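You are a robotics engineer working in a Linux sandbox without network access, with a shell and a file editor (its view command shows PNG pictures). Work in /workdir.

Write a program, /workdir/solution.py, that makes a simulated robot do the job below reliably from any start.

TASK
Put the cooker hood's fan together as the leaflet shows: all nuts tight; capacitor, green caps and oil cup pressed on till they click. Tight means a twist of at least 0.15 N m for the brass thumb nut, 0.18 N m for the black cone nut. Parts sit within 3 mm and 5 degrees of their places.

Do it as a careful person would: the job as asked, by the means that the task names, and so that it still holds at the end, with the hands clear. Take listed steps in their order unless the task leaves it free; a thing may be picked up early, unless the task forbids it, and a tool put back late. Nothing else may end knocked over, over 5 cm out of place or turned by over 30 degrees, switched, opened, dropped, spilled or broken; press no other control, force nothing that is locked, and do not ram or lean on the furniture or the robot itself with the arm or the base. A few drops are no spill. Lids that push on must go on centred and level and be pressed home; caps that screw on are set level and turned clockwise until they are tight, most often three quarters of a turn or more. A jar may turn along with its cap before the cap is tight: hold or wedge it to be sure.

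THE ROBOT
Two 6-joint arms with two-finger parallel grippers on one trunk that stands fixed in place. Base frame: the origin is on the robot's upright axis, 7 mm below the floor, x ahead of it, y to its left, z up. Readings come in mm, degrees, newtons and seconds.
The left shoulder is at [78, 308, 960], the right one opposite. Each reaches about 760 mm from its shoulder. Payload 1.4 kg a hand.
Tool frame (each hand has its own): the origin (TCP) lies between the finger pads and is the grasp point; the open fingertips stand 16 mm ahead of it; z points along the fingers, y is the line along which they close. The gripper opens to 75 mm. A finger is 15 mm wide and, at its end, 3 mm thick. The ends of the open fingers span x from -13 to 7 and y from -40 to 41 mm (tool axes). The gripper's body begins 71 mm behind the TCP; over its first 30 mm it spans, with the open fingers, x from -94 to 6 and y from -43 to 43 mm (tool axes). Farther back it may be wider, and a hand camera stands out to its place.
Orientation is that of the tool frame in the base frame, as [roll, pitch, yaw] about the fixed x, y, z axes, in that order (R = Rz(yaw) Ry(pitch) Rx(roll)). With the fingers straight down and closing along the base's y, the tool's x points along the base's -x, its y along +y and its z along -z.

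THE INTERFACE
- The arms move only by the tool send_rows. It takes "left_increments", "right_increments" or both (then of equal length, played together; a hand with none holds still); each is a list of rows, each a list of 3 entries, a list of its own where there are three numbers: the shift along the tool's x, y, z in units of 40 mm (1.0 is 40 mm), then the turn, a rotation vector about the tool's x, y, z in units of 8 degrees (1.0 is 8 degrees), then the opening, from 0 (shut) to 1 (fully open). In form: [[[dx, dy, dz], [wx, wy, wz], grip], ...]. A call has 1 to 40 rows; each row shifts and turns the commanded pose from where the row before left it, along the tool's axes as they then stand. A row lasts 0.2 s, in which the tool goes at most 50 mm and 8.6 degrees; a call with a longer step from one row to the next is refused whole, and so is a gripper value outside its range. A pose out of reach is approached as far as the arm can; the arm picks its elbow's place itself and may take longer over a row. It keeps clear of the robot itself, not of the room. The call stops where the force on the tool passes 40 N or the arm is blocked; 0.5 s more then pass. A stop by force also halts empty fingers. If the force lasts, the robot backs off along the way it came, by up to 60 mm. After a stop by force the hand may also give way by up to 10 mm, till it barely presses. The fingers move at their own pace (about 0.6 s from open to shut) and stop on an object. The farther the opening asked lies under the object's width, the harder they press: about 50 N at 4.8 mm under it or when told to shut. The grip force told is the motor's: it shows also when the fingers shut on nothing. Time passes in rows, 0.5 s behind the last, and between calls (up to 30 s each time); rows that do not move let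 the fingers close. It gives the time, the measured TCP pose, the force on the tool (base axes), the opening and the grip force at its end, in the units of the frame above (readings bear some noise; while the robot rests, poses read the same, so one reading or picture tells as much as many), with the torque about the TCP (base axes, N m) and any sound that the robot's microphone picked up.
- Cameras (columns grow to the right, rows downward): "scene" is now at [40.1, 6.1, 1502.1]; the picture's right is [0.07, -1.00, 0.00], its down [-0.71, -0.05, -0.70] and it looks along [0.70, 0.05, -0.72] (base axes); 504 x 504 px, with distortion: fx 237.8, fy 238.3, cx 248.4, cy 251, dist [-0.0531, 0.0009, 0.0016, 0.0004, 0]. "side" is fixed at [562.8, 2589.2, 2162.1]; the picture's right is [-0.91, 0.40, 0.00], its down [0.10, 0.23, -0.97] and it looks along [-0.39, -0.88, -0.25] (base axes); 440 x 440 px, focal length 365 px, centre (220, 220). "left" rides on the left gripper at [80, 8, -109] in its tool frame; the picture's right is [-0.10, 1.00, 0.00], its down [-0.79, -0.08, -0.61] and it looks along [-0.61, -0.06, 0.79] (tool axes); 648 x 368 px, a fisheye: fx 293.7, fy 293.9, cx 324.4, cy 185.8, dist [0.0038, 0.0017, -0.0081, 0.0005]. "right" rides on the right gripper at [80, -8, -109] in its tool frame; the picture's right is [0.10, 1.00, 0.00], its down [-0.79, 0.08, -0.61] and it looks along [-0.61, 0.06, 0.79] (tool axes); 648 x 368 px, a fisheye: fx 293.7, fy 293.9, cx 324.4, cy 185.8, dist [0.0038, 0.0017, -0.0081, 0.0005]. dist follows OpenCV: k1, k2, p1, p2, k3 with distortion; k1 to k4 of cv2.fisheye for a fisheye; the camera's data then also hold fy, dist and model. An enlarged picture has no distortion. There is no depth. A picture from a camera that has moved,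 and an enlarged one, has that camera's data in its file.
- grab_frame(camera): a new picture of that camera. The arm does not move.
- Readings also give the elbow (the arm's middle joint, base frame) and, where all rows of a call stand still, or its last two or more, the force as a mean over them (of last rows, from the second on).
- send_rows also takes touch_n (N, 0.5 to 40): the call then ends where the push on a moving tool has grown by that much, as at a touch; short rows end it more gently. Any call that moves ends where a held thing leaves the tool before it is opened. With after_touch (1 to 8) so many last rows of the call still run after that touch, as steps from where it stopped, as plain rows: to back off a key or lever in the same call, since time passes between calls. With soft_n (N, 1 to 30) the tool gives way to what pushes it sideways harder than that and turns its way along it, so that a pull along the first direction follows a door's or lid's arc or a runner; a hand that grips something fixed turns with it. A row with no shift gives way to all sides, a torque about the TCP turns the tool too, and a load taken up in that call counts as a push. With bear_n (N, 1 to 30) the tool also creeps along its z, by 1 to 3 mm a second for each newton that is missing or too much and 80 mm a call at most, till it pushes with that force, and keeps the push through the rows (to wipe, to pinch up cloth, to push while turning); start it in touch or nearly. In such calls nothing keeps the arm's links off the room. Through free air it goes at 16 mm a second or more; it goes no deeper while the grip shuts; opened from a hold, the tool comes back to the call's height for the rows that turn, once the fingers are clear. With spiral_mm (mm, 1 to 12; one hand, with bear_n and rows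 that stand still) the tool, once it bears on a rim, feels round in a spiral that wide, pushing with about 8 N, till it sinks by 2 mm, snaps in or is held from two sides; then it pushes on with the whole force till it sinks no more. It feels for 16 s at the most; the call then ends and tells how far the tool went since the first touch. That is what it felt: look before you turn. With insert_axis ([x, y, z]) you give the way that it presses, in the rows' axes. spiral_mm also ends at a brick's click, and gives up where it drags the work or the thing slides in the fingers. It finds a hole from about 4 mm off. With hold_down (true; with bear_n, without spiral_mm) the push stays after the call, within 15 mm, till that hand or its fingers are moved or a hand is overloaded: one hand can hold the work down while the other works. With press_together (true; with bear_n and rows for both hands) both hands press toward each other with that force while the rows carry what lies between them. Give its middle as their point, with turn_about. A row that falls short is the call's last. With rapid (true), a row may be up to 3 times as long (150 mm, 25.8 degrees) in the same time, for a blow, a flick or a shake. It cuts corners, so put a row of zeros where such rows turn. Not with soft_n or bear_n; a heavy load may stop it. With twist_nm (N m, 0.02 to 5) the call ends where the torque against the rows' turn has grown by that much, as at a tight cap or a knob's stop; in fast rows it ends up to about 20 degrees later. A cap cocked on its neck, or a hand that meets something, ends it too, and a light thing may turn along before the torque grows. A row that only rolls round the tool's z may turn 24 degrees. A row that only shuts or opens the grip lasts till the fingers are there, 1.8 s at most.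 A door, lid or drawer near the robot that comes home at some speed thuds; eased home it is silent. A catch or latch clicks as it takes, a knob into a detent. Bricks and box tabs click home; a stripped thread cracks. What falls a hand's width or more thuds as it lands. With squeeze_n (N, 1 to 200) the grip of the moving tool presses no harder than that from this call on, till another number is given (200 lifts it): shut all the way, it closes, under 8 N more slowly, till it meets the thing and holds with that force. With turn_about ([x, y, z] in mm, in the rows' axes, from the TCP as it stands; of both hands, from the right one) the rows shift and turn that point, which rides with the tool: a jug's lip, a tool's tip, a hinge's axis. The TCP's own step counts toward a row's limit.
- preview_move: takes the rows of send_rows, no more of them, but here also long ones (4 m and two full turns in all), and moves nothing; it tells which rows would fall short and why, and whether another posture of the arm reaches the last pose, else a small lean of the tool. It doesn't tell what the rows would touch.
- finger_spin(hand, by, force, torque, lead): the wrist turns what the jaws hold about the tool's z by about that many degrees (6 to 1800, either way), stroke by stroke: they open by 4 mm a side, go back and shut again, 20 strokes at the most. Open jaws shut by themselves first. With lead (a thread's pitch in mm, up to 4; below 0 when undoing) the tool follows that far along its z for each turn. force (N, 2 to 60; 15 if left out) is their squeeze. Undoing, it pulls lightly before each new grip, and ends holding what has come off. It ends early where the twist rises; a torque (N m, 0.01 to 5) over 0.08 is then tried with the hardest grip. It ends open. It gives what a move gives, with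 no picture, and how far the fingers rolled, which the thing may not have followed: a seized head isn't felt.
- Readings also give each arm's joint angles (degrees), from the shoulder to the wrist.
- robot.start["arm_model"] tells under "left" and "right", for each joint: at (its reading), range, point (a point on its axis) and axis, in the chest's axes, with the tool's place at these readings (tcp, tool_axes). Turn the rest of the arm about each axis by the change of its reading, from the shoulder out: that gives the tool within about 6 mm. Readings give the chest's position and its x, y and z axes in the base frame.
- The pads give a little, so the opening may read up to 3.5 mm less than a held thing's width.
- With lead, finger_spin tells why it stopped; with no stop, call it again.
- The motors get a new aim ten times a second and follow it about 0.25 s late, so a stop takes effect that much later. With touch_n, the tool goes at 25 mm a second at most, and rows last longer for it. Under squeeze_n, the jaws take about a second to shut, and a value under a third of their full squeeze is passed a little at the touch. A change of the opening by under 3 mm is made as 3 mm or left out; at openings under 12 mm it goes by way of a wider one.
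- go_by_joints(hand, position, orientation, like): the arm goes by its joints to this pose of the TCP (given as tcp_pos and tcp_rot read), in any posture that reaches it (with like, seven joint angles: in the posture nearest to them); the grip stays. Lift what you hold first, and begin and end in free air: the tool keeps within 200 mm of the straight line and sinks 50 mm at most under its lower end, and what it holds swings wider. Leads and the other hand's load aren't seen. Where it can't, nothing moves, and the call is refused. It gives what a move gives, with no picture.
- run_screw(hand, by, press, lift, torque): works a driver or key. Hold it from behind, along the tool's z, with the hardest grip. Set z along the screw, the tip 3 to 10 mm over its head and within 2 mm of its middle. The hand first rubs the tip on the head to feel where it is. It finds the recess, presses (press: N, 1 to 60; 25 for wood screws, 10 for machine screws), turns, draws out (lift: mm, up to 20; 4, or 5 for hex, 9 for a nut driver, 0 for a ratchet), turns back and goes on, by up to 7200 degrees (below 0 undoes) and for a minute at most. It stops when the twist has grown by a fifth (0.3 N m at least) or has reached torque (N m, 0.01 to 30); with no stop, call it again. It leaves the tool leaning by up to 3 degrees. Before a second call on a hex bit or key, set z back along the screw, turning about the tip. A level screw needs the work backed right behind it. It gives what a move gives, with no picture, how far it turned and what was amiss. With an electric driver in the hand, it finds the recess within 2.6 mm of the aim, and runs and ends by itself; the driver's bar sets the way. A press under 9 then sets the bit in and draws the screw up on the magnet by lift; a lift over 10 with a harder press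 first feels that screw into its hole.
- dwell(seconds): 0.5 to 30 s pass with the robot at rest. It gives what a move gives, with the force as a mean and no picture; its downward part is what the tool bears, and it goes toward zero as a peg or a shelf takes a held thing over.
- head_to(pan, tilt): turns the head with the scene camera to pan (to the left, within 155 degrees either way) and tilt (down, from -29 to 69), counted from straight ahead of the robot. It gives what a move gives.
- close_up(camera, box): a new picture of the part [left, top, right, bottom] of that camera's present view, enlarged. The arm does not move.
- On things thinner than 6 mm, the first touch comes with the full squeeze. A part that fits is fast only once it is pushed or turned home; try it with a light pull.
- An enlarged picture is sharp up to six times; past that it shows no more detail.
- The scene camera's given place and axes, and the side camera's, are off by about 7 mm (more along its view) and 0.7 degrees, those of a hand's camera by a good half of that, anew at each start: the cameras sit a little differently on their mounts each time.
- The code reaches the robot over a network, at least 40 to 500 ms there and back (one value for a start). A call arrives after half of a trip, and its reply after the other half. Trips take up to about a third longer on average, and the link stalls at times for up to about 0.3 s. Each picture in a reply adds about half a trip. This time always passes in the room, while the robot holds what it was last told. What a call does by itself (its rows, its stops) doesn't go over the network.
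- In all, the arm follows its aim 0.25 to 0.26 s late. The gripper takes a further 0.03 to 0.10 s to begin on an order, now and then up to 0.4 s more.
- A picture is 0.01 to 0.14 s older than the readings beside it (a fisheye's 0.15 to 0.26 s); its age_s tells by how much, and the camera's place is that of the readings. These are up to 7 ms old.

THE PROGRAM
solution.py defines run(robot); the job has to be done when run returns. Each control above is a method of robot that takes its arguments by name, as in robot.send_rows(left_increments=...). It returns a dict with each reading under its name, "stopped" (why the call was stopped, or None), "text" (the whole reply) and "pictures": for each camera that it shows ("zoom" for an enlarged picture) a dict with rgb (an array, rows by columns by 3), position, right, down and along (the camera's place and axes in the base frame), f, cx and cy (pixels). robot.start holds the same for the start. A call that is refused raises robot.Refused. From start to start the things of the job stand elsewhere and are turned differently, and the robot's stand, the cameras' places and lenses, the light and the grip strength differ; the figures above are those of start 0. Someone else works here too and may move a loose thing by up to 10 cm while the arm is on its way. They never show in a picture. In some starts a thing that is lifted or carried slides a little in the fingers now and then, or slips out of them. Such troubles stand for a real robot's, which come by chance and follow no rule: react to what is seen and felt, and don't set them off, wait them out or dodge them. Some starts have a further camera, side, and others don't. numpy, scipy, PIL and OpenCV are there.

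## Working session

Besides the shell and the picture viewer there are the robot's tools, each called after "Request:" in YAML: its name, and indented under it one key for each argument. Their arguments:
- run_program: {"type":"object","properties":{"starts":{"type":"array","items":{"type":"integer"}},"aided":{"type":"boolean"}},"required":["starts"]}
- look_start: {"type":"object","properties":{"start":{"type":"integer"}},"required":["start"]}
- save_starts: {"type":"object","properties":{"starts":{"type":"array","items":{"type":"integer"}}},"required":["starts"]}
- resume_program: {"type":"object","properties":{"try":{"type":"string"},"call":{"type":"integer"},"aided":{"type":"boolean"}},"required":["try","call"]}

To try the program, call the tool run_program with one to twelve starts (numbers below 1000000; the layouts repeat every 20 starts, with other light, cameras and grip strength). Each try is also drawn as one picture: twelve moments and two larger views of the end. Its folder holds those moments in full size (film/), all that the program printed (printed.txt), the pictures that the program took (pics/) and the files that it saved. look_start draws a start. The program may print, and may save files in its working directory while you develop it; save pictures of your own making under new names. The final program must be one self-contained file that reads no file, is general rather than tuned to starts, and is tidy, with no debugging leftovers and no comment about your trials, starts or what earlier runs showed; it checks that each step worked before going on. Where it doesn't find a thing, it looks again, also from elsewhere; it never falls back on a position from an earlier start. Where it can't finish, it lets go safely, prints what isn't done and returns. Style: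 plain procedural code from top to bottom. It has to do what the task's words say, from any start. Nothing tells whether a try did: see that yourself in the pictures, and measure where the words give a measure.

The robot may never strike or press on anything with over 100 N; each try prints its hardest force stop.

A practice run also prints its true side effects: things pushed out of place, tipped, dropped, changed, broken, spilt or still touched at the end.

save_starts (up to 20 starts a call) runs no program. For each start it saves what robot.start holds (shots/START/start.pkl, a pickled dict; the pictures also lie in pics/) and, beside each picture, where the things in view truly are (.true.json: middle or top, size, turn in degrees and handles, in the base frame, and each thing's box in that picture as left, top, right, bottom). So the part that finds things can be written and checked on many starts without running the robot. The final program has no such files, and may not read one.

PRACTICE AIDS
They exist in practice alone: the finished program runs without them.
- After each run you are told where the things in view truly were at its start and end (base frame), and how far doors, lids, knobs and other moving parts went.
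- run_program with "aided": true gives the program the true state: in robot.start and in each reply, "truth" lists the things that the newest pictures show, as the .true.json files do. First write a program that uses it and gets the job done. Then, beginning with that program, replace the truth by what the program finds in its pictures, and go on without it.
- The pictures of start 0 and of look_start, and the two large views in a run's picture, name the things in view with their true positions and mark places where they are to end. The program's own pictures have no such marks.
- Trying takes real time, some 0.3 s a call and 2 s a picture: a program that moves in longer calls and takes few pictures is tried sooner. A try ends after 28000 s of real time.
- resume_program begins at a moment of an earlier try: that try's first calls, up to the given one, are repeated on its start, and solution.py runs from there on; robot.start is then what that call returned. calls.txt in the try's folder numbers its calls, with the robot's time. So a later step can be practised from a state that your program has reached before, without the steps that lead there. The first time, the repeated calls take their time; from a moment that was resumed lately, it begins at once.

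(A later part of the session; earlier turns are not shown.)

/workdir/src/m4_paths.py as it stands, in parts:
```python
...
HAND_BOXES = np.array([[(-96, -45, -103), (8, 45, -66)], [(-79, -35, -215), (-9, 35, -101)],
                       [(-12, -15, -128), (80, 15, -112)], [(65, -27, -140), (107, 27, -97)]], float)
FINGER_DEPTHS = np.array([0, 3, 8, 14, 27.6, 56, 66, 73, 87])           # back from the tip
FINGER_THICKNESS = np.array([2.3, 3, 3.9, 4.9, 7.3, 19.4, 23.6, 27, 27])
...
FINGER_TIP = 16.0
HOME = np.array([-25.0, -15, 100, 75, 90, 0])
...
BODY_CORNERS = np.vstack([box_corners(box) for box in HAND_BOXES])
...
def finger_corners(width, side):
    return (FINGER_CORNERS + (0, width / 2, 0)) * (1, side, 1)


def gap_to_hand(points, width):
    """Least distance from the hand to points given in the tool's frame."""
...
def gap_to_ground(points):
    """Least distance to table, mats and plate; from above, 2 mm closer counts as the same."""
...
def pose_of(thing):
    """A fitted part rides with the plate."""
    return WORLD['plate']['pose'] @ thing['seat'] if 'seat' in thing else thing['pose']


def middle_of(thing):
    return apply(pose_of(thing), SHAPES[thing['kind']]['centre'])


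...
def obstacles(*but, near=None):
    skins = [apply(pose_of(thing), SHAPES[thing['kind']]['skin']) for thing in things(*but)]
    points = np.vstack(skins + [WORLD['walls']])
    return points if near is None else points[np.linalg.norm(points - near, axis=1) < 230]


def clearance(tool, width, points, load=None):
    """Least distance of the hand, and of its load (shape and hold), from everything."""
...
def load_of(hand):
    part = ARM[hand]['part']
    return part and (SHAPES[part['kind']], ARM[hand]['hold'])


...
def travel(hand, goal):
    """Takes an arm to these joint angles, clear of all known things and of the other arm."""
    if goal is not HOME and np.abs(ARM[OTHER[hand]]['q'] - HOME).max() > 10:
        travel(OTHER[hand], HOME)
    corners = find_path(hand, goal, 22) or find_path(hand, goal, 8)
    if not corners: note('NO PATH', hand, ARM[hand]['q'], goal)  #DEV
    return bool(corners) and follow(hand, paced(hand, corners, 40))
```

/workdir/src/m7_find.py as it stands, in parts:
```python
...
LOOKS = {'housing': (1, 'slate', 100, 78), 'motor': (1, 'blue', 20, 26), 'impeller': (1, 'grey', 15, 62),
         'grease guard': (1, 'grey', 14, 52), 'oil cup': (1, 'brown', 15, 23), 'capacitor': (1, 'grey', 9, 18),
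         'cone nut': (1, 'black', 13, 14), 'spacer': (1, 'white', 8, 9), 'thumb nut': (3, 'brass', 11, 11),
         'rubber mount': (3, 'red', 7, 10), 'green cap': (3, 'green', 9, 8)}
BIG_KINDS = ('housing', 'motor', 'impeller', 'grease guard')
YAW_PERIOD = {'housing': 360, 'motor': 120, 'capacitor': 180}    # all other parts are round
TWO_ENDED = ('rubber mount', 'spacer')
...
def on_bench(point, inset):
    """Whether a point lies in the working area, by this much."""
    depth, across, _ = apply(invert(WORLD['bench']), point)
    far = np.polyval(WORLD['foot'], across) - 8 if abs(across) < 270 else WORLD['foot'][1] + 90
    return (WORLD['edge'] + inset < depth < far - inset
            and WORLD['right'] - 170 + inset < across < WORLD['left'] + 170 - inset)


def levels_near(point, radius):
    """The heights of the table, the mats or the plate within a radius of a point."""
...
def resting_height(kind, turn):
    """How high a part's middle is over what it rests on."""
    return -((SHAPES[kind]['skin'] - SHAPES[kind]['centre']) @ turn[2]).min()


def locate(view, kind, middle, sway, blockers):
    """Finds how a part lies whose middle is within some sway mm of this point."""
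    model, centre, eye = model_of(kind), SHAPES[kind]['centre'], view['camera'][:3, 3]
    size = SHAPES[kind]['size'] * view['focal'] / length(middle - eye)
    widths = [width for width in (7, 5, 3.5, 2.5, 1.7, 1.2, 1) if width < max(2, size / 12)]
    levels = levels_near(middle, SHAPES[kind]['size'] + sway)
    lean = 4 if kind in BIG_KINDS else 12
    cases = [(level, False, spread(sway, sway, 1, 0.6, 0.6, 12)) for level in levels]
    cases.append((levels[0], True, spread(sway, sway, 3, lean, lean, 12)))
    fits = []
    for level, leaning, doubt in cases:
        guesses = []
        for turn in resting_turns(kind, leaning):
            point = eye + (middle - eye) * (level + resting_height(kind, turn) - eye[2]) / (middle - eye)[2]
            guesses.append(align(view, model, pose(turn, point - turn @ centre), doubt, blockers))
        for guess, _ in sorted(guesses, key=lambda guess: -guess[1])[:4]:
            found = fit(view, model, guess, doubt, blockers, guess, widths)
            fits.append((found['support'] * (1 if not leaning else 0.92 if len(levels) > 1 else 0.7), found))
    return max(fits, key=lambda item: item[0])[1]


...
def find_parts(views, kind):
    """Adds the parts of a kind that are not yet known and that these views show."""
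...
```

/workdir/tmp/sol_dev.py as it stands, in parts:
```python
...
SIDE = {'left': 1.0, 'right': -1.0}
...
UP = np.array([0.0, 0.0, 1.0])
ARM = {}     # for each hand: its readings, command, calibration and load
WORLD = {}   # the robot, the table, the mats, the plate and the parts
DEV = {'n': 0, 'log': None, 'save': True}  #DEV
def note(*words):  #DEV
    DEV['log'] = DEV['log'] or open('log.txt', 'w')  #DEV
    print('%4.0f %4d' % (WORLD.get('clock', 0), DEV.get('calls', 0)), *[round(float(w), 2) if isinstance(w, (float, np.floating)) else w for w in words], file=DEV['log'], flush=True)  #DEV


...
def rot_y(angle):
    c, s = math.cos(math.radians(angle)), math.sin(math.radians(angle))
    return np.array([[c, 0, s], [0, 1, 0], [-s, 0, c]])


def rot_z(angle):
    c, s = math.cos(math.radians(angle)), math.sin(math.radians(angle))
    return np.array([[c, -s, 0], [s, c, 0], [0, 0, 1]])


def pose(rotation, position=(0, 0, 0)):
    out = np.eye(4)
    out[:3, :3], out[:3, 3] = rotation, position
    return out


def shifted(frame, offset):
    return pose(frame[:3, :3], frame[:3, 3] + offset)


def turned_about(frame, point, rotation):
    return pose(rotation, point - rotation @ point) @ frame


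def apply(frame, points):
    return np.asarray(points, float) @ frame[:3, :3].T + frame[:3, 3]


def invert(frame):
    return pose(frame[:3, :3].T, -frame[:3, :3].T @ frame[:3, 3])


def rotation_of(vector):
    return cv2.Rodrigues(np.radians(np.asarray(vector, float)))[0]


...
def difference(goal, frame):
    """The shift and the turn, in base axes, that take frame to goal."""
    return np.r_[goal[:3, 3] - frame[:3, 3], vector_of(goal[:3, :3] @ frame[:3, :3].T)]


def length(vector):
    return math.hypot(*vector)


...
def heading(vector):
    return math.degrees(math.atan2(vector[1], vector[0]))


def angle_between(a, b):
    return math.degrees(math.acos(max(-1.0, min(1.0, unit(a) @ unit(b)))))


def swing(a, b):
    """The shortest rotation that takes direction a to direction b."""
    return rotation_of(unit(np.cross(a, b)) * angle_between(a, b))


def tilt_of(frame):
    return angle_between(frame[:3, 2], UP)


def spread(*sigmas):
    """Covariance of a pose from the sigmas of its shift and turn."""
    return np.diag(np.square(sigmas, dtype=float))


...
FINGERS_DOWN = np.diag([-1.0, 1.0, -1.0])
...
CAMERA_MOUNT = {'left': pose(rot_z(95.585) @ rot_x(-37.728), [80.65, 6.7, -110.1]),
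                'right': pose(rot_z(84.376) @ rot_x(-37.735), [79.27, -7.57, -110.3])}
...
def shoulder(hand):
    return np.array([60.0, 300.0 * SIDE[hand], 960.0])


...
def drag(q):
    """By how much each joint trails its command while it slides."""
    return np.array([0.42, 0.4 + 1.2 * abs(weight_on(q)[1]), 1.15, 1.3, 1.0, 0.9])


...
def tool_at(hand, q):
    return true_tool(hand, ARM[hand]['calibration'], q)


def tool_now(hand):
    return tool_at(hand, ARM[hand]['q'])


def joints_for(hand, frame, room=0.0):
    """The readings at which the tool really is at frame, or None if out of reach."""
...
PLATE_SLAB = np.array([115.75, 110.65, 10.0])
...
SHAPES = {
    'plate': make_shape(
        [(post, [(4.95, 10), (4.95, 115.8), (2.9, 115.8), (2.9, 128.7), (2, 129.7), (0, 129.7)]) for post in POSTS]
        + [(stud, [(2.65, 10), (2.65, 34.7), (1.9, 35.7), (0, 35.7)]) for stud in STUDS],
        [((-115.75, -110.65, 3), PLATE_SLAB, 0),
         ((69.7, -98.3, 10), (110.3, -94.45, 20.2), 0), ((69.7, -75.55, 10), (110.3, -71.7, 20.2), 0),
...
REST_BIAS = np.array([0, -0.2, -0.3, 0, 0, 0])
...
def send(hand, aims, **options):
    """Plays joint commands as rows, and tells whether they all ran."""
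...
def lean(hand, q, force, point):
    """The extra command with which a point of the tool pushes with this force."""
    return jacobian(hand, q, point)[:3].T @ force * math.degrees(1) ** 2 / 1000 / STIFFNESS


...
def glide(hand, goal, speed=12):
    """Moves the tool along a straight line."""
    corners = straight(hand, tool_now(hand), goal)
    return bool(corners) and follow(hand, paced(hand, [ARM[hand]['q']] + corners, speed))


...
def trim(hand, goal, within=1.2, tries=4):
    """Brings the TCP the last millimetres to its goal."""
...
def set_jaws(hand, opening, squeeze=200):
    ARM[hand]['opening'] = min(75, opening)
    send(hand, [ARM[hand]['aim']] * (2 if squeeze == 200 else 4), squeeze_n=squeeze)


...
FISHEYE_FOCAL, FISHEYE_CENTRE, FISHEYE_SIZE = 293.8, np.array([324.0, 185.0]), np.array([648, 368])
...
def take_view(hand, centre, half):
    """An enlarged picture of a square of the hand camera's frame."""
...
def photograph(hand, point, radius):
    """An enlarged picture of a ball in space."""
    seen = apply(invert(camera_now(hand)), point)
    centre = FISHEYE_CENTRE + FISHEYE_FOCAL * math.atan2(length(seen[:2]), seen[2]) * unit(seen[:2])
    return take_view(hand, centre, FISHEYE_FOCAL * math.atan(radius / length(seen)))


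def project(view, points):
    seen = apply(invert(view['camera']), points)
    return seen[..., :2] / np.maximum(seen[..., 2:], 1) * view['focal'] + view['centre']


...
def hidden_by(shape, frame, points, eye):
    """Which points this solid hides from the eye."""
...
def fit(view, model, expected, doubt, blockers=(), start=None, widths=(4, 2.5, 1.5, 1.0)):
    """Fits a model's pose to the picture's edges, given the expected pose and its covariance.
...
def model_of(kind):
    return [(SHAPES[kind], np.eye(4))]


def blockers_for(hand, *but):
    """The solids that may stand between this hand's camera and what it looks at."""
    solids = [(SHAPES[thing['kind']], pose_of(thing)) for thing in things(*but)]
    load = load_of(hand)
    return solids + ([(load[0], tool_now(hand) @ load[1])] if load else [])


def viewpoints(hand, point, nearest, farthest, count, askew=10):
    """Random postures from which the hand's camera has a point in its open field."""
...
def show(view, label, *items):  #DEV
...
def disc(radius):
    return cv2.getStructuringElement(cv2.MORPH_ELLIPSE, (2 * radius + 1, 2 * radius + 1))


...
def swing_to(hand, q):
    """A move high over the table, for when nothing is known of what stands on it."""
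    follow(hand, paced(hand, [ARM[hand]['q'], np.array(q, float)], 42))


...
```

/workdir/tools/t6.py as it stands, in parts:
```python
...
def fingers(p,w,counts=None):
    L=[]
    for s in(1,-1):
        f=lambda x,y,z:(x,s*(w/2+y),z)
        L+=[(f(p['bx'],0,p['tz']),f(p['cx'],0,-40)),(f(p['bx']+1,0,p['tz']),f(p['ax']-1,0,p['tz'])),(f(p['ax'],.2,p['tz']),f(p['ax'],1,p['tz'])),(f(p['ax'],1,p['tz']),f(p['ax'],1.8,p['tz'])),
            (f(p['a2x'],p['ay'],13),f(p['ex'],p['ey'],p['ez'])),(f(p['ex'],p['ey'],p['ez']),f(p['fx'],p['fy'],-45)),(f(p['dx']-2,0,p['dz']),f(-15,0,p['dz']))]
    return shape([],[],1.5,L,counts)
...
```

View /workdir/tmp/a.png

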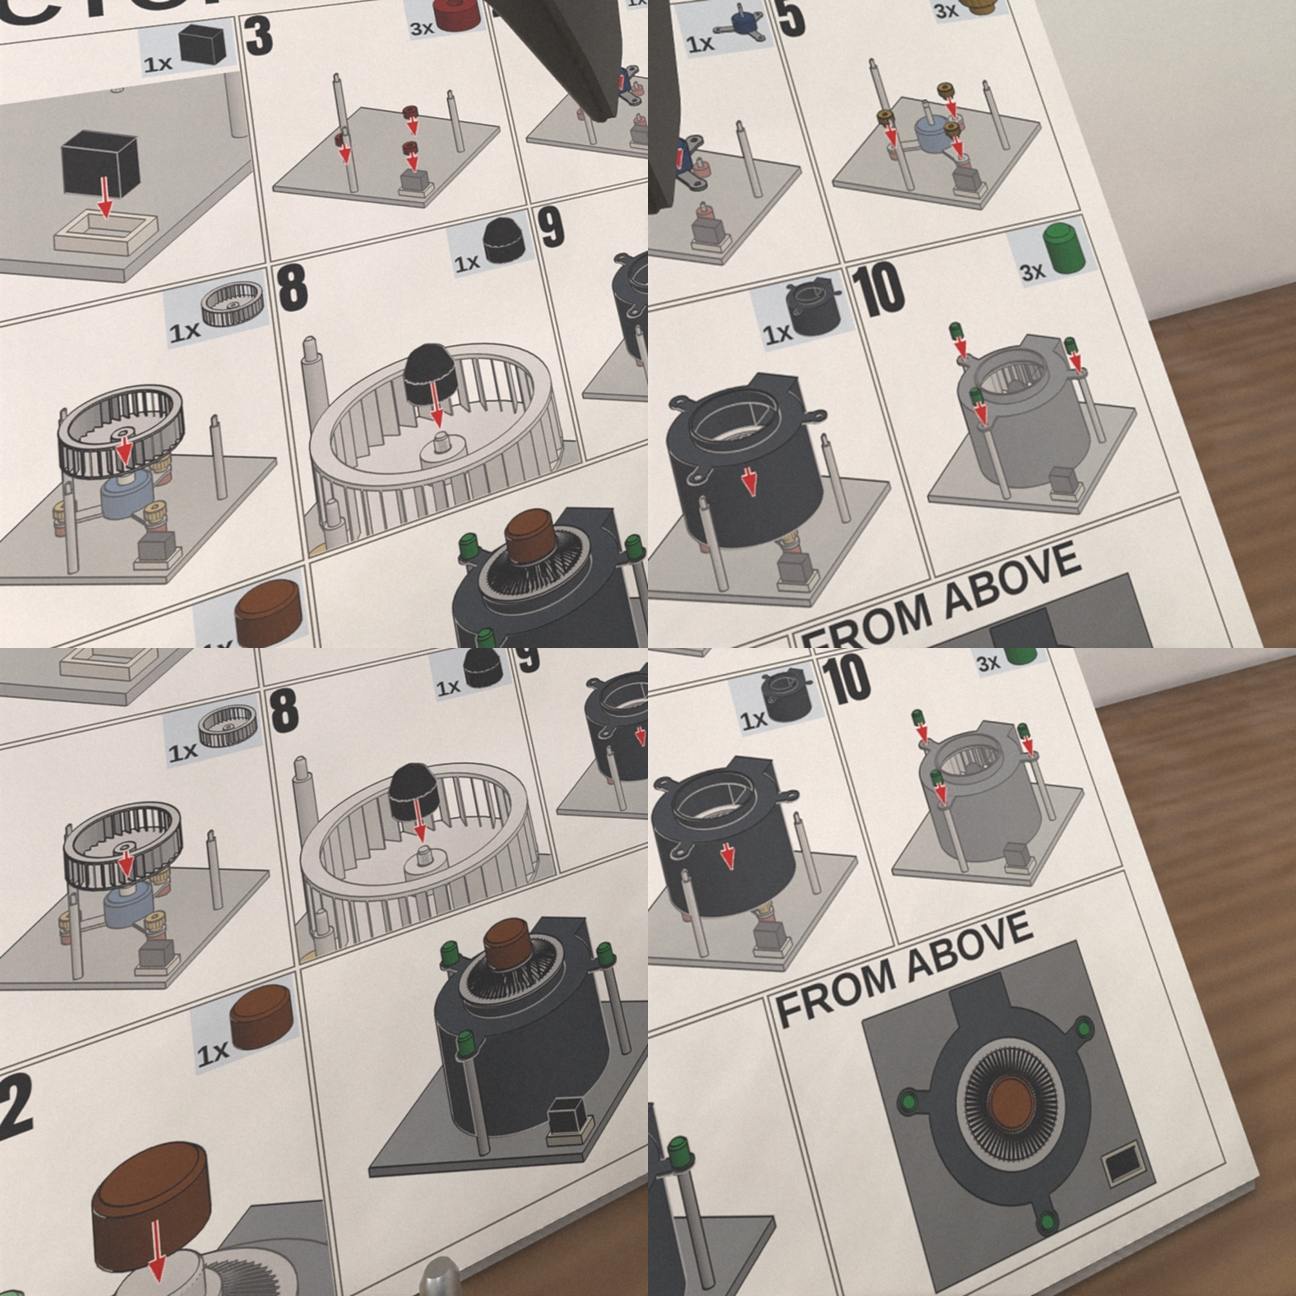

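```bash
cd /workdir && python3 - <<'EOF'
p='/workdir/src/m4_paths.py';s=open(p).read()
s=s.replace("[(-12, -15, -128), (80, 15, -112)], [(65, -27, -140), (107, 27, -97)]], float)","[(-12, -15, -128), (80, 15, -112)],\n                       [(78, -23, -139), (98, 23, -100)], [(69, -23, -129), (107, 23, -109)]], float)")
open(p,'w').write(s)
p='/workdir/src/m7_find.py';s=open(p).read()
s=s.replace("""            fits.append((found['support'] * (1 if not leaning else 0.92 if len(levels) > 1 else 0.7), found))
""","""            beneath = levels_near(apply(found['pose'], centre), SHAPES[kind]['girth'] + 3 if leaning else 2)
            likely = len(beneath) > 1 if leaning else level in beneath
            fits.append((found['support'] * (0.92 if leaning else 1) * (1 if likely else 0.7), found))
""")
s+='''

def survey(hands):
    """Pictures of the table on these hands' sides, from high above."""
    plate, views = WORLD['plate']['pose'][:3, 3], []
    for hand in hands:
        park()
        ends = [-SIDE[hand] * heading(point - shoulder(hand)) for point in (plate, (400, plate[1] + SIDE[hand] * 500, 0))]
        for reach, count in (((-25, 112, 82), 3), ((10, 75, 82), 4), ((38, 44, 82), 4)):
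            for slew in np.linspace(*ends, count):
                swing_to(hand, [slew, *reach, 90, 0])
                views.append(take_view(hand, (FISHEYE_CENTRE[0], 0), 150))
            ends.reverse()
    return views


def take_stock(views):
    for kind in LOOKS:
        find_parts(views, kind)


def go_and_look(hand, point, distance, *but):
    """Brings the hand's camera to a clear view of a point, from about this far."""
    points, blockers = obstacles(), blockers_for(hand, *but)
    ball = point + 12 * np.vstack([np.eye(3), -np.eye(3)[:2]])

    def cost(q):
        eye = (tool_at(hand, q) @ CAMERA_MOUNT[hand])[:3, 3]
        hidden = sum(hidden_by(shape, at, ball, eye).sum() for shape, at in blockers)
        return length(eye - point) + 60 * hidden + 2 * abs(angle_between(eye - point, UP) - 38) + 0.3 * abs(q[5])

    options = [q for q in viewpoints(hand, point, distance, distance + 170, 40)
               if clearance(tool_at(hand, q), 75, points) > 24]
    return any(travel(hand, q) for q in sorted(options, key=cost)[:3])


def read_label(view, frame):
    """Turns a lying capacitor's frame so that its top is the end that the print lies nearer to."""
    face = np.sign(frame[2, 1])
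    x, z = np.meshgrid(*[np.arange(-14.5, 14.6, 0.25)] * 2)
    pixels = project(view, apply(frame, np.dstack([x, np.full(x.shape, 9 * face), z + 17])))
    image = cv2.remap(view['rgb'].mean(axis=2), pixels.astype(np.float32), None, cv2.INTER_LINEAR)
    ink = cv2.morphologyEx(cv2.GaussianBlur(image, (0, 0), 1.5), cv2.MORPH_TOPHAT, disc(9))
    ink = ink > 0.5 * np.percentile(ink, 97)
    offset = np.array([x[ink].mean(), z[ink].mean()])
    note('label', offset, ink.mean())  #DEV
    quarter = round(math.degrees(math.atan2(*offset)) / 90)
    return frame @ turned_about(np.eye(4), SHAPES['capacitor']['centre'], rot_y(90 * quarter))


def inspect(part):
    """Takes a close look at how a loose part lies, and tells whether it is still there."""
    kind, middle = part['kind'], middle_of(part)
    size = SHAPES[kind]['size']
    hand = min(SIDE, key=lambda hand: length(middle - shoulder(hand)))
    go_and_look(hand, middle, 150 + 1.5 * size, part)
    view, blockers = photograph(hand, middle, 1.1 * size + 22), blockers_for(hand, part)
    found = locate(view, kind, middle, 5, blockers)
    if kind == 'capacitor' and abs(found['pose'][2, 1]) > 0.7:
        frame = read_label(view, found['pose'])
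        found = fit(view, model_of(kind), frame, found['doubt'] + spread(1, 1, 0.5, 1, 1, 1), blockers, frame, (7, 4, 2, 1))
    note('inspect', kind, hand, view['n'], found['score'], tilt_of(found['pose']), middle_of({'kind': kind, 'pose': found['pose']}) - middle)  #DEV
    show(view, 'inspect %.2f' % found['score'], (model_of(kind), found['pose'], blockers))  #DEV
    part['pose'], part['doubt'] = found['pose'], found['doubt']
    if found['score'] > 0.5:
        return True
    look_again(hand, part)
    return False


def look_again(hand, part):
    """Forgets where a part was, and looks for it round that place."""
    middle = middle_of(part)
    WORLD['parts'] = [other for other in WORLD['parts'] if other is not part]
    views = []
    for offset in (-50, 0, 50):
        point = np.array([middle[0], middle[1] + offset, WORLD['table']])
        go_and_look(hand, point, 330)
        views.append(photograph(hand, point, 190))
    take_stock(views)
'''
open(p,'w').write(s)
p='/workdir/src/m4_paths.py';s=open(p).read()
s+='''

def park():
    for hand in SIDE:
        if np.abs(ARM[hand]['q'] - HOME).max() > 10:
            travel(hand, HOME)
'''
open(p,'w').write(s)
EOF
cat > src/m8_handle.py <<'EOF'
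# ------------------------------------------------------ picking and setting down

# For each kind: the width that is gripped, the height of the pads on the part,
# the least height of the fingertips, and the squeeze in newtons.
GRIPS = {'capacitor': (18, 20, 14, 200), 'rubber mount': (20, 6, 2, 12), 'motor': (52, 18, 9, 200),
         'thumb nut': (22, 12.5, 4, 30), 'spacer': (18, 6, 2, 30), 'impeller': (24, 11, 5.5, 200),
         'cone nut': (27.5, 8, 2, 30), 'housing': (3, 116, 110.5, 200), 'green cap': (16, 9, 2.5, 30),
         'grease guard': (36, 35, 29.5, 200), 'oil cup': (46, 13, 4, 30)}
PAD = np.array([0.0, 0.0, 10.0])       # the middle of the finger pads, in the tool's frame
COLLAR_RADIUS = 51.5
AZIMUTHS = range(0, 360, 15)
UPRIGHT_TILTS = (12, 18, 6, 24, 0, 30, 36, 42, 48, -12, -24, -36)


def grasp_pose(kind, grasp):
    """The tool's pose in the part's frame for a grasp: its azimuth, tilt, and side of the collar."""
    azimuth, tilt, side = grasp
    _, height, floor, _ = GRIPS[kind]
    axes = rot_z(azimuth) @ rot_y(-tilt) @ FINGERS_DOWN
    tips = 6 * abs(axes[2, 2]) + 6.3 * abs(axes[2, 0])
    if abs(tilt) < 70:
        height = max(height, floor + tips)
    elif abs(tilt) > 110:
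        height = min(height, SHAPES[kind]['height'] - 2 - tips)
    return pose(axes, height * UP + side * COLLAR_RADIUS * axes[:, 1] - axes @ PAD)


def grip_width(kind, grasp):
    return 32 if kind == 'capacitor' and grasp[0] % 180 else GRIPS[kind][0]


def open_width(kind, grasp):
    return grip_width(kind, grasp) + (20 if kind == 'housing' else 12)


def posture_cost(hand, tools, width, points, least=3.5):
    """How awkward these poses of the tool are, or None where one is out of reach or touches something."""
    joints = list(itertools.takewhile(lambda q: q is not None, (joints_for(hand, tool, 1) for tool in tools)))
    if len(joints) < len(tools):
        return None
    if min(clearance(tool, width, points) for tool in tools) < least:
        return None
    gap = min(gap_to_hand(apply(invert(tool), points), width + 4) for tool in tools)
    return 1.5 * max(0, 10 - min(map(room_in_joints, joints))) + 2 * max(0, 8 - gap) + 0.04 * abs(joints[0][5])


def levelled(part):
    """A round part's frame, spun about its axis so that its y is level."""
    frame = part['pose']
    if part['kind'] in YAW_PERIOD or abs(frame[2, 2]) > 0.997:
        return frame
    return frame @ pose(rot_z(heading(frame[2])))


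def picking_pose(kind, frame, grasp):
    """The tool's pose on a loose part, raised by what the fingertips need; None if that is too much."""
    tool = frame @ grasp_pose(kind, grasp)
    tips = np.vstack([finger_corners(width, side)[:12] for side in (1, -1)
                      for width in (grip_width(kind, grasp), open_width(kind, grasp))])
    for rise in np.arange(0, 3.1 if kind in TWO_ENDED + ('green cap',) else 6.1, 0.5):
        if gap_to_ground(apply(shifted(tool, rise * UP), tips)) > 3.6:
            return shifted(tool, rise * UP)
    return None


def pick_cost(hand, kind, frame, grasp, points):
    nominal = frame @ grasp_pose(kind, grasp)
    if abs(nominal[2, 1]) > 0.3 or joints_for(hand, nominal) is None:
        return None
    tool = picking_pose(kind, frame, grasp)
    if tool is None:
        return None
    cost = posture_cost(hand, [shifted(tool, rise * UP) for rise in (0, 12, 28)], open_width(kind, grasp), points)
    return cost and cost + 2 * (tool - nominal)[2, 3] + 0.3 * abs(angle_between(tool[:3, 0], UP) - 102)


def grasps_of(kind, tilts):
    azimuths = range(0, 360, 90) if kind == 'capacitor' else AZIMUTHS
    return [(azimuth, tilt, side) for tilt in tilts for azimuth in azimuths
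            for side in ((1, -1) if kind == 'housing' else (0,))]


def picks(hand, part, frame, tilts):
    """The grasps with which this hand can take a part that lies at frame, the best first."""
    points = obstacles(*[part] * (part['kind'] not in BIG_KINDS), near=frame[:3, 3])
    costs = [(pick_cost(hand, part['kind'], frame, grasp, points), grasp) for grasp in grasps_of(part['kind'], tilts)]
    return sorted(item for item in costs if item[0] is not None)


def sight_part(hand, part, extra):
    """Refines a loose part's pose from where the hand is now; tells whether it is there."""
    kind = part['kind']
    view, blockers = photograph(hand, middle_of(part), SHAPES[kind]['size'] + 12), blockers_for(hand, part)
    found = fit(view, model_of(kind), part['pose'], part['doubt'] + extra, blockers, widths=(7, 4, 2.5, 1.5, 1))
    note('sight part', view['n'], found['score'], difference(found['pose'], part['pose']))  #DEV
    show(view, 'part %.2f' % found['score'], (model_of(kind), found['pose'], blockers))  #DEV
    if found['score'] > 0.45:
        part['pose'], part['doubt'] = found['pose'], found['doubt']
    return found['score'] > 0.45


def in_base_axes(tool, doubt):
    axes = np.kron(np.eye(2), tool[:3, :3])
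    return axes @ doubt @ axes.T


def sight_load(hand, view):
    """Measures how the part sits in the fingers, where it may have slid or turned."""
    arm = ARM[hand]
    tool, model = tool_now(hand), model_of(arm['part']['kind'])
    expected, blockers = tool @ arm['hold'], blockers_for(hand)[:-1]
    found = fit(view, model, expected, in_base_axes(tool, spread(0.6, 0.4, 0.6, 0.6, 1.5, 0.6)), blockers, expected)
    if found['score'] < arm['sharpness'] - 0.08:
        doubt = in_base_axes(tool, spread(3, 0.5, 3, 2, 6, 2))
        turned = [turned_about(expected, apply(tool, PAD), rotation_of(turn * tool[:3, 1])) for turn in (-16, -8, 0, 8, 16)]
        fits = [fit(view, model, frame, doubt, blockers, widths=(9, 6, 4, 2.5, 1.5, 1)) for frame in turned]
        best = max(fits, key=lambda other: other['support'])
        found = best if best['score'] > found['score'] + 0.04 else found
    note('load', view['n'], found['score'], difference(invert(tool) @ found['pose'], arm['hold']))  #DEV
    arm['hold'], arm['sharpness'] = invert(tool) @ found['pose'], found['score']
    return found['score'] > 0.35


def photograph_load(hand):
    shape, hold = load_of(hand)
    return photograph(hand, apply(tool_now(hand) @ hold, 0.4 * shape['centre']), 1.1 * shape['size'] + 16)


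def is_holding(hand):
    """Whether the part is still between the fingers. If not, it is taken to lie below them."""
    arm = ARM[hand]
    if arm['part'] and abs(arm['width'] - arm['held_width']) > min(3.5, 0.6 * arm['held_width']):
        note('LOST', arm['part']['kind'], arm['width'], arm['held_width'])  #DEV
        let_go(hand, 12)
    return arm['part'] is not None


def close_on(hand, part, width, squeeze):
    """Shuts the jaws on a part, and tells whether they hold something of this width."""
    arm = ARM[hand]
    set_jaws(hand, 0, squeeze)
    note('closed', part['kind'], arm['width'], width)  #DEV
    if not max(0.6, width - 4.5) < arm['width'] < width + 2.5:
        set_jaws(hand, width + 12)
        return False
    arm.update(part=part, hold=invert(tool_now(hand)) @ pose_of(part), held_width=arm['width'], sharpness=0.75)
    return True


def let_go(hand, extra):
    arm = ARM[hand]
    part, arm['part'] = arm['part'], None
    part['pose'], part['doubt'] = tool_now(hand) @ arm['hold'], spread(1, 1, 1, 3, 3, 3)
    set_jaws(hand, arm['held_width'] + extra)


def rise(hand, height, speed=12):
    return glide(hand, shifted(tool_now(hand), height * UP), speed)


def pick(hand, part, grasp):
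    """Takes a loose part and lifts it; tells whether the hand has it."""
    arm, kind = ARM[hand], part['kind']
    note('PICK', hand, kind, grasp, part['pose'][:3, 3])  #DEV
    arm['opening'] = open_width(kind, grasp)
    grip = invert(part['pose']) @ picking_pose(kind, part['pose'], grasp)
    if not travel(hand, joints_for(hand, shifted(part['pose'] @ grip, 28 * UP))):
        return False
    if not sight_part(hand, part, spread(2, 2, 1, 1, 1, 1)):
        return False
    arrived = glide(hand, part['pose'] @ grip, 8)
    trim(hand, part['pose'] @ grip, 1)
    if arrived and sight_part(hand, part, spread(1, 1, 0.3, 0.5, 0.5, 0.5)):
        trim(hand, part['pose'] @ grip, 0.8)
        note('at grasp', difference(part['pose'] @ grip, tool_now(hand)))  #DEV
        if close_on(hand, part, grip_width(kind, grasp), GRIPS[kind][3]):
            pads = apply(arm['hold'] @ grip, PAD)
            squared = turned_about(arm['hold'], pads, swing((arm['hold'] @ grip)[:3, 1], (0, 1, 0)))
            arm['hold'] = shifted(squared, (0, -pads[1], 0))
            view = photograph_load(hand)
            sight_load(hand, view)
            show(view, 'held', (model_of(kind), tool_now(hand) @ arm['hold']))  #DEV
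    rise(hand, 28)
    return is_holding(hand)


def bear_down(hand, force):
    """Lets the held part, or the fingertips, push straight down with this force."""
    arm = ARM[hand]
    point = apply(arm['hold'], (0, 0, 0)) if arm['part'] else FINGER_TIP * UP
    push = lean(hand, arm['q'], -force * UP, point)
    aim = arm['q'] + REST_BIAS + push + np.clip(push, -1, 1) * drag(arm['q'])
    return send(hand, list(np.linspace(arm['aim'], aim, 4)[1:]) + [aim])


def free_spots(part, hands):
    """Flat places with room for a part, those that suit these hands first."""
    girth = SHAPES[part['kind']]['size']
    points = obstacles(part)
    spots = []
    for depth in np.arange(WORLD['edge'], WORLD['foot'][1], 25):
        for across in np.arange(WORLD['right'] - 125, WORLD['left'], 25):
            spot = apply(WORLD['bench'], (depth, across, 0))
            room = np.hypot(*(points - spot).T[:2]).min() - girth
            levels = levels_near(spot, girth + 12)
            off_plate = np.abs(apply(invert(WORLD['plate']['pose']), spot)[:2]).max() > PLATE_SLAB[0]
            if room > 22 and len(levels) == 1 and off_plate and abs(across) > 150 and on_bench(spot, girth + 45):
                strain = sum(abs(length((spot - shoulder(hand))[:2]) - 370) for hand in hands)
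                spots.append((strain - 2 * min(room, 90), (*spot[:2], levels[0])))
    chosen = []
    for _, spot in sorted(spots):
        if all(math.dist(spot, other) > 45 for other in chosen):
            chosen.append(np.array(spot))
    return chosen[:14]


def setting_down(hand, part, grasp, quarters, spots, wanted):
    """Where a part in this grasp can be set down so that wanted holds: the tool's pose, or None.

    quarters is 0 for upright, 1 or -1 for on its side, and 2 or -2 for upside down.
    """
    kind = part['kind']
    azimuth, tilt, _ = grasp
    pitch = min(max(tilt - 90 * quarters, -35), 46)
    if abs(tilt - 90 * quarters - pitch) > (13 if kind not in BIG_KINDS else 3):
        return None
    grip, centre = grasp_pose(kind, grasp), SHAPES[kind]['centre']
    for spot in spots:
        points = obstacles(part, near=spot)
        for yaw in heading(spot - shoulder(hand)) + np.array([0, 25, -25, 50, -50, 75, -75, 100, -100]):
            released, resting = [rot_z(yaw) @ rot_y(angle) @ rot_z(-azimuth) for angle in (tilt - pitch, 90 * quarters)]
            tool = pose(released, spot + resting_height(kind, released) * UP - released @ centre) @ grip
            frame = pose(resting, spot + resting_height(kind, resting) * UP - resting @ centre)
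            cost = posture_cost(hand, [shifted(tool, height * UP) for height in (2.5, 30)], open_width(kind, grasp), points)
            if cost is not None and cost < 12 and wanted(frame):
                return tool @ invert(grip)
    return None


def set_down(hand, frame):
    """Sets the held part down at frame and lets go of it."""
    arm = ARM[hand]
    note('SET DOWN', hand, frame[:3, 3], tilt_of(frame))  #DEV
    skin = SHAPES[arm['part']['kind']]['skin']
    level = apply(frame, skin)[:, 2].min()
    above = joints_for(hand, shifted(frame @ invert(arm['hold']), 22 * UP), -3)
    if above is None or not travel(hand, above) or not is_holding(hand):
        return
    sight_load(hand, photograph_load(hand))
    for _ in range(2):
        tool = tool_now(hand)
        corners = np.vstack([BODY_CORNERS, finger_corners(arm['width'], 1), finger_corners(arm['width'], -1)])
        drop = min(apply(tool @ arm['hold'], skin)[:, 2].min() - level, gap_to_ground(apply(tool, corners)) - 2.5)
        if drop > 4:
            rise(hand, 1 - drop, 6)
        else:
            trim(hand, shifted(tool, -drop * UP), 0.6, 2)
    let_go(hand, 12)
    rise(hand, 30)


def regrasp(part, placers, wanted, keep_pose=False):
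    """Takes a part and sets it down nearer to upright, or else where it is easier to get at."""
    kind = part['kind']
    frame = part['pose'] = levelled(part)
    lying = round(tilt_of(frame) / 90)
    tilts = [tilt for tilt in range(-174, 181, 6) if abs(abs(tilt) - tilt_of(frame)) < 50]
    options = {hand: picks(hand, part, frame, tilts) for hand in SIDE}

    def can_go_on(quarters):
        tilts = [(), (48, 54, -48, -42), (144, 138, -138, -132)][abs(quarters)]
        return lambda at: any(picks(hand, part, at, tilts) for hand in placers) if tilts else wanted(at)

    for turns in ([lying] if keep_pose else range(lying + 1)):
        for hand in sorted(SIDE, key=lambda hand: options[hand][:1] or [(999,)]):
            spots = free_spots(part, {hand, placers[0]}) if options[hand] else []
            best = {grasp[1:]: (cost, grasp) for cost, grasp in reversed(options[hand])}
            for _, grasp in sorted(best.values()):
                quarters = turns if grasp[1] > 0 else -turns
                target = setting_down(hand, part, grasp, quarters, spots, wanted if keep_pose else can_go_on(quarters))
                if target is not None:
                    if pick(hand, part, grasp):
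                        set_down(hand, target)
                    return True
    note('NO REGRASP', kind, {hand: len(options[hand]) for hand in SIDE})  #DEV
    return False
EOF
```

```text
(no output)
```

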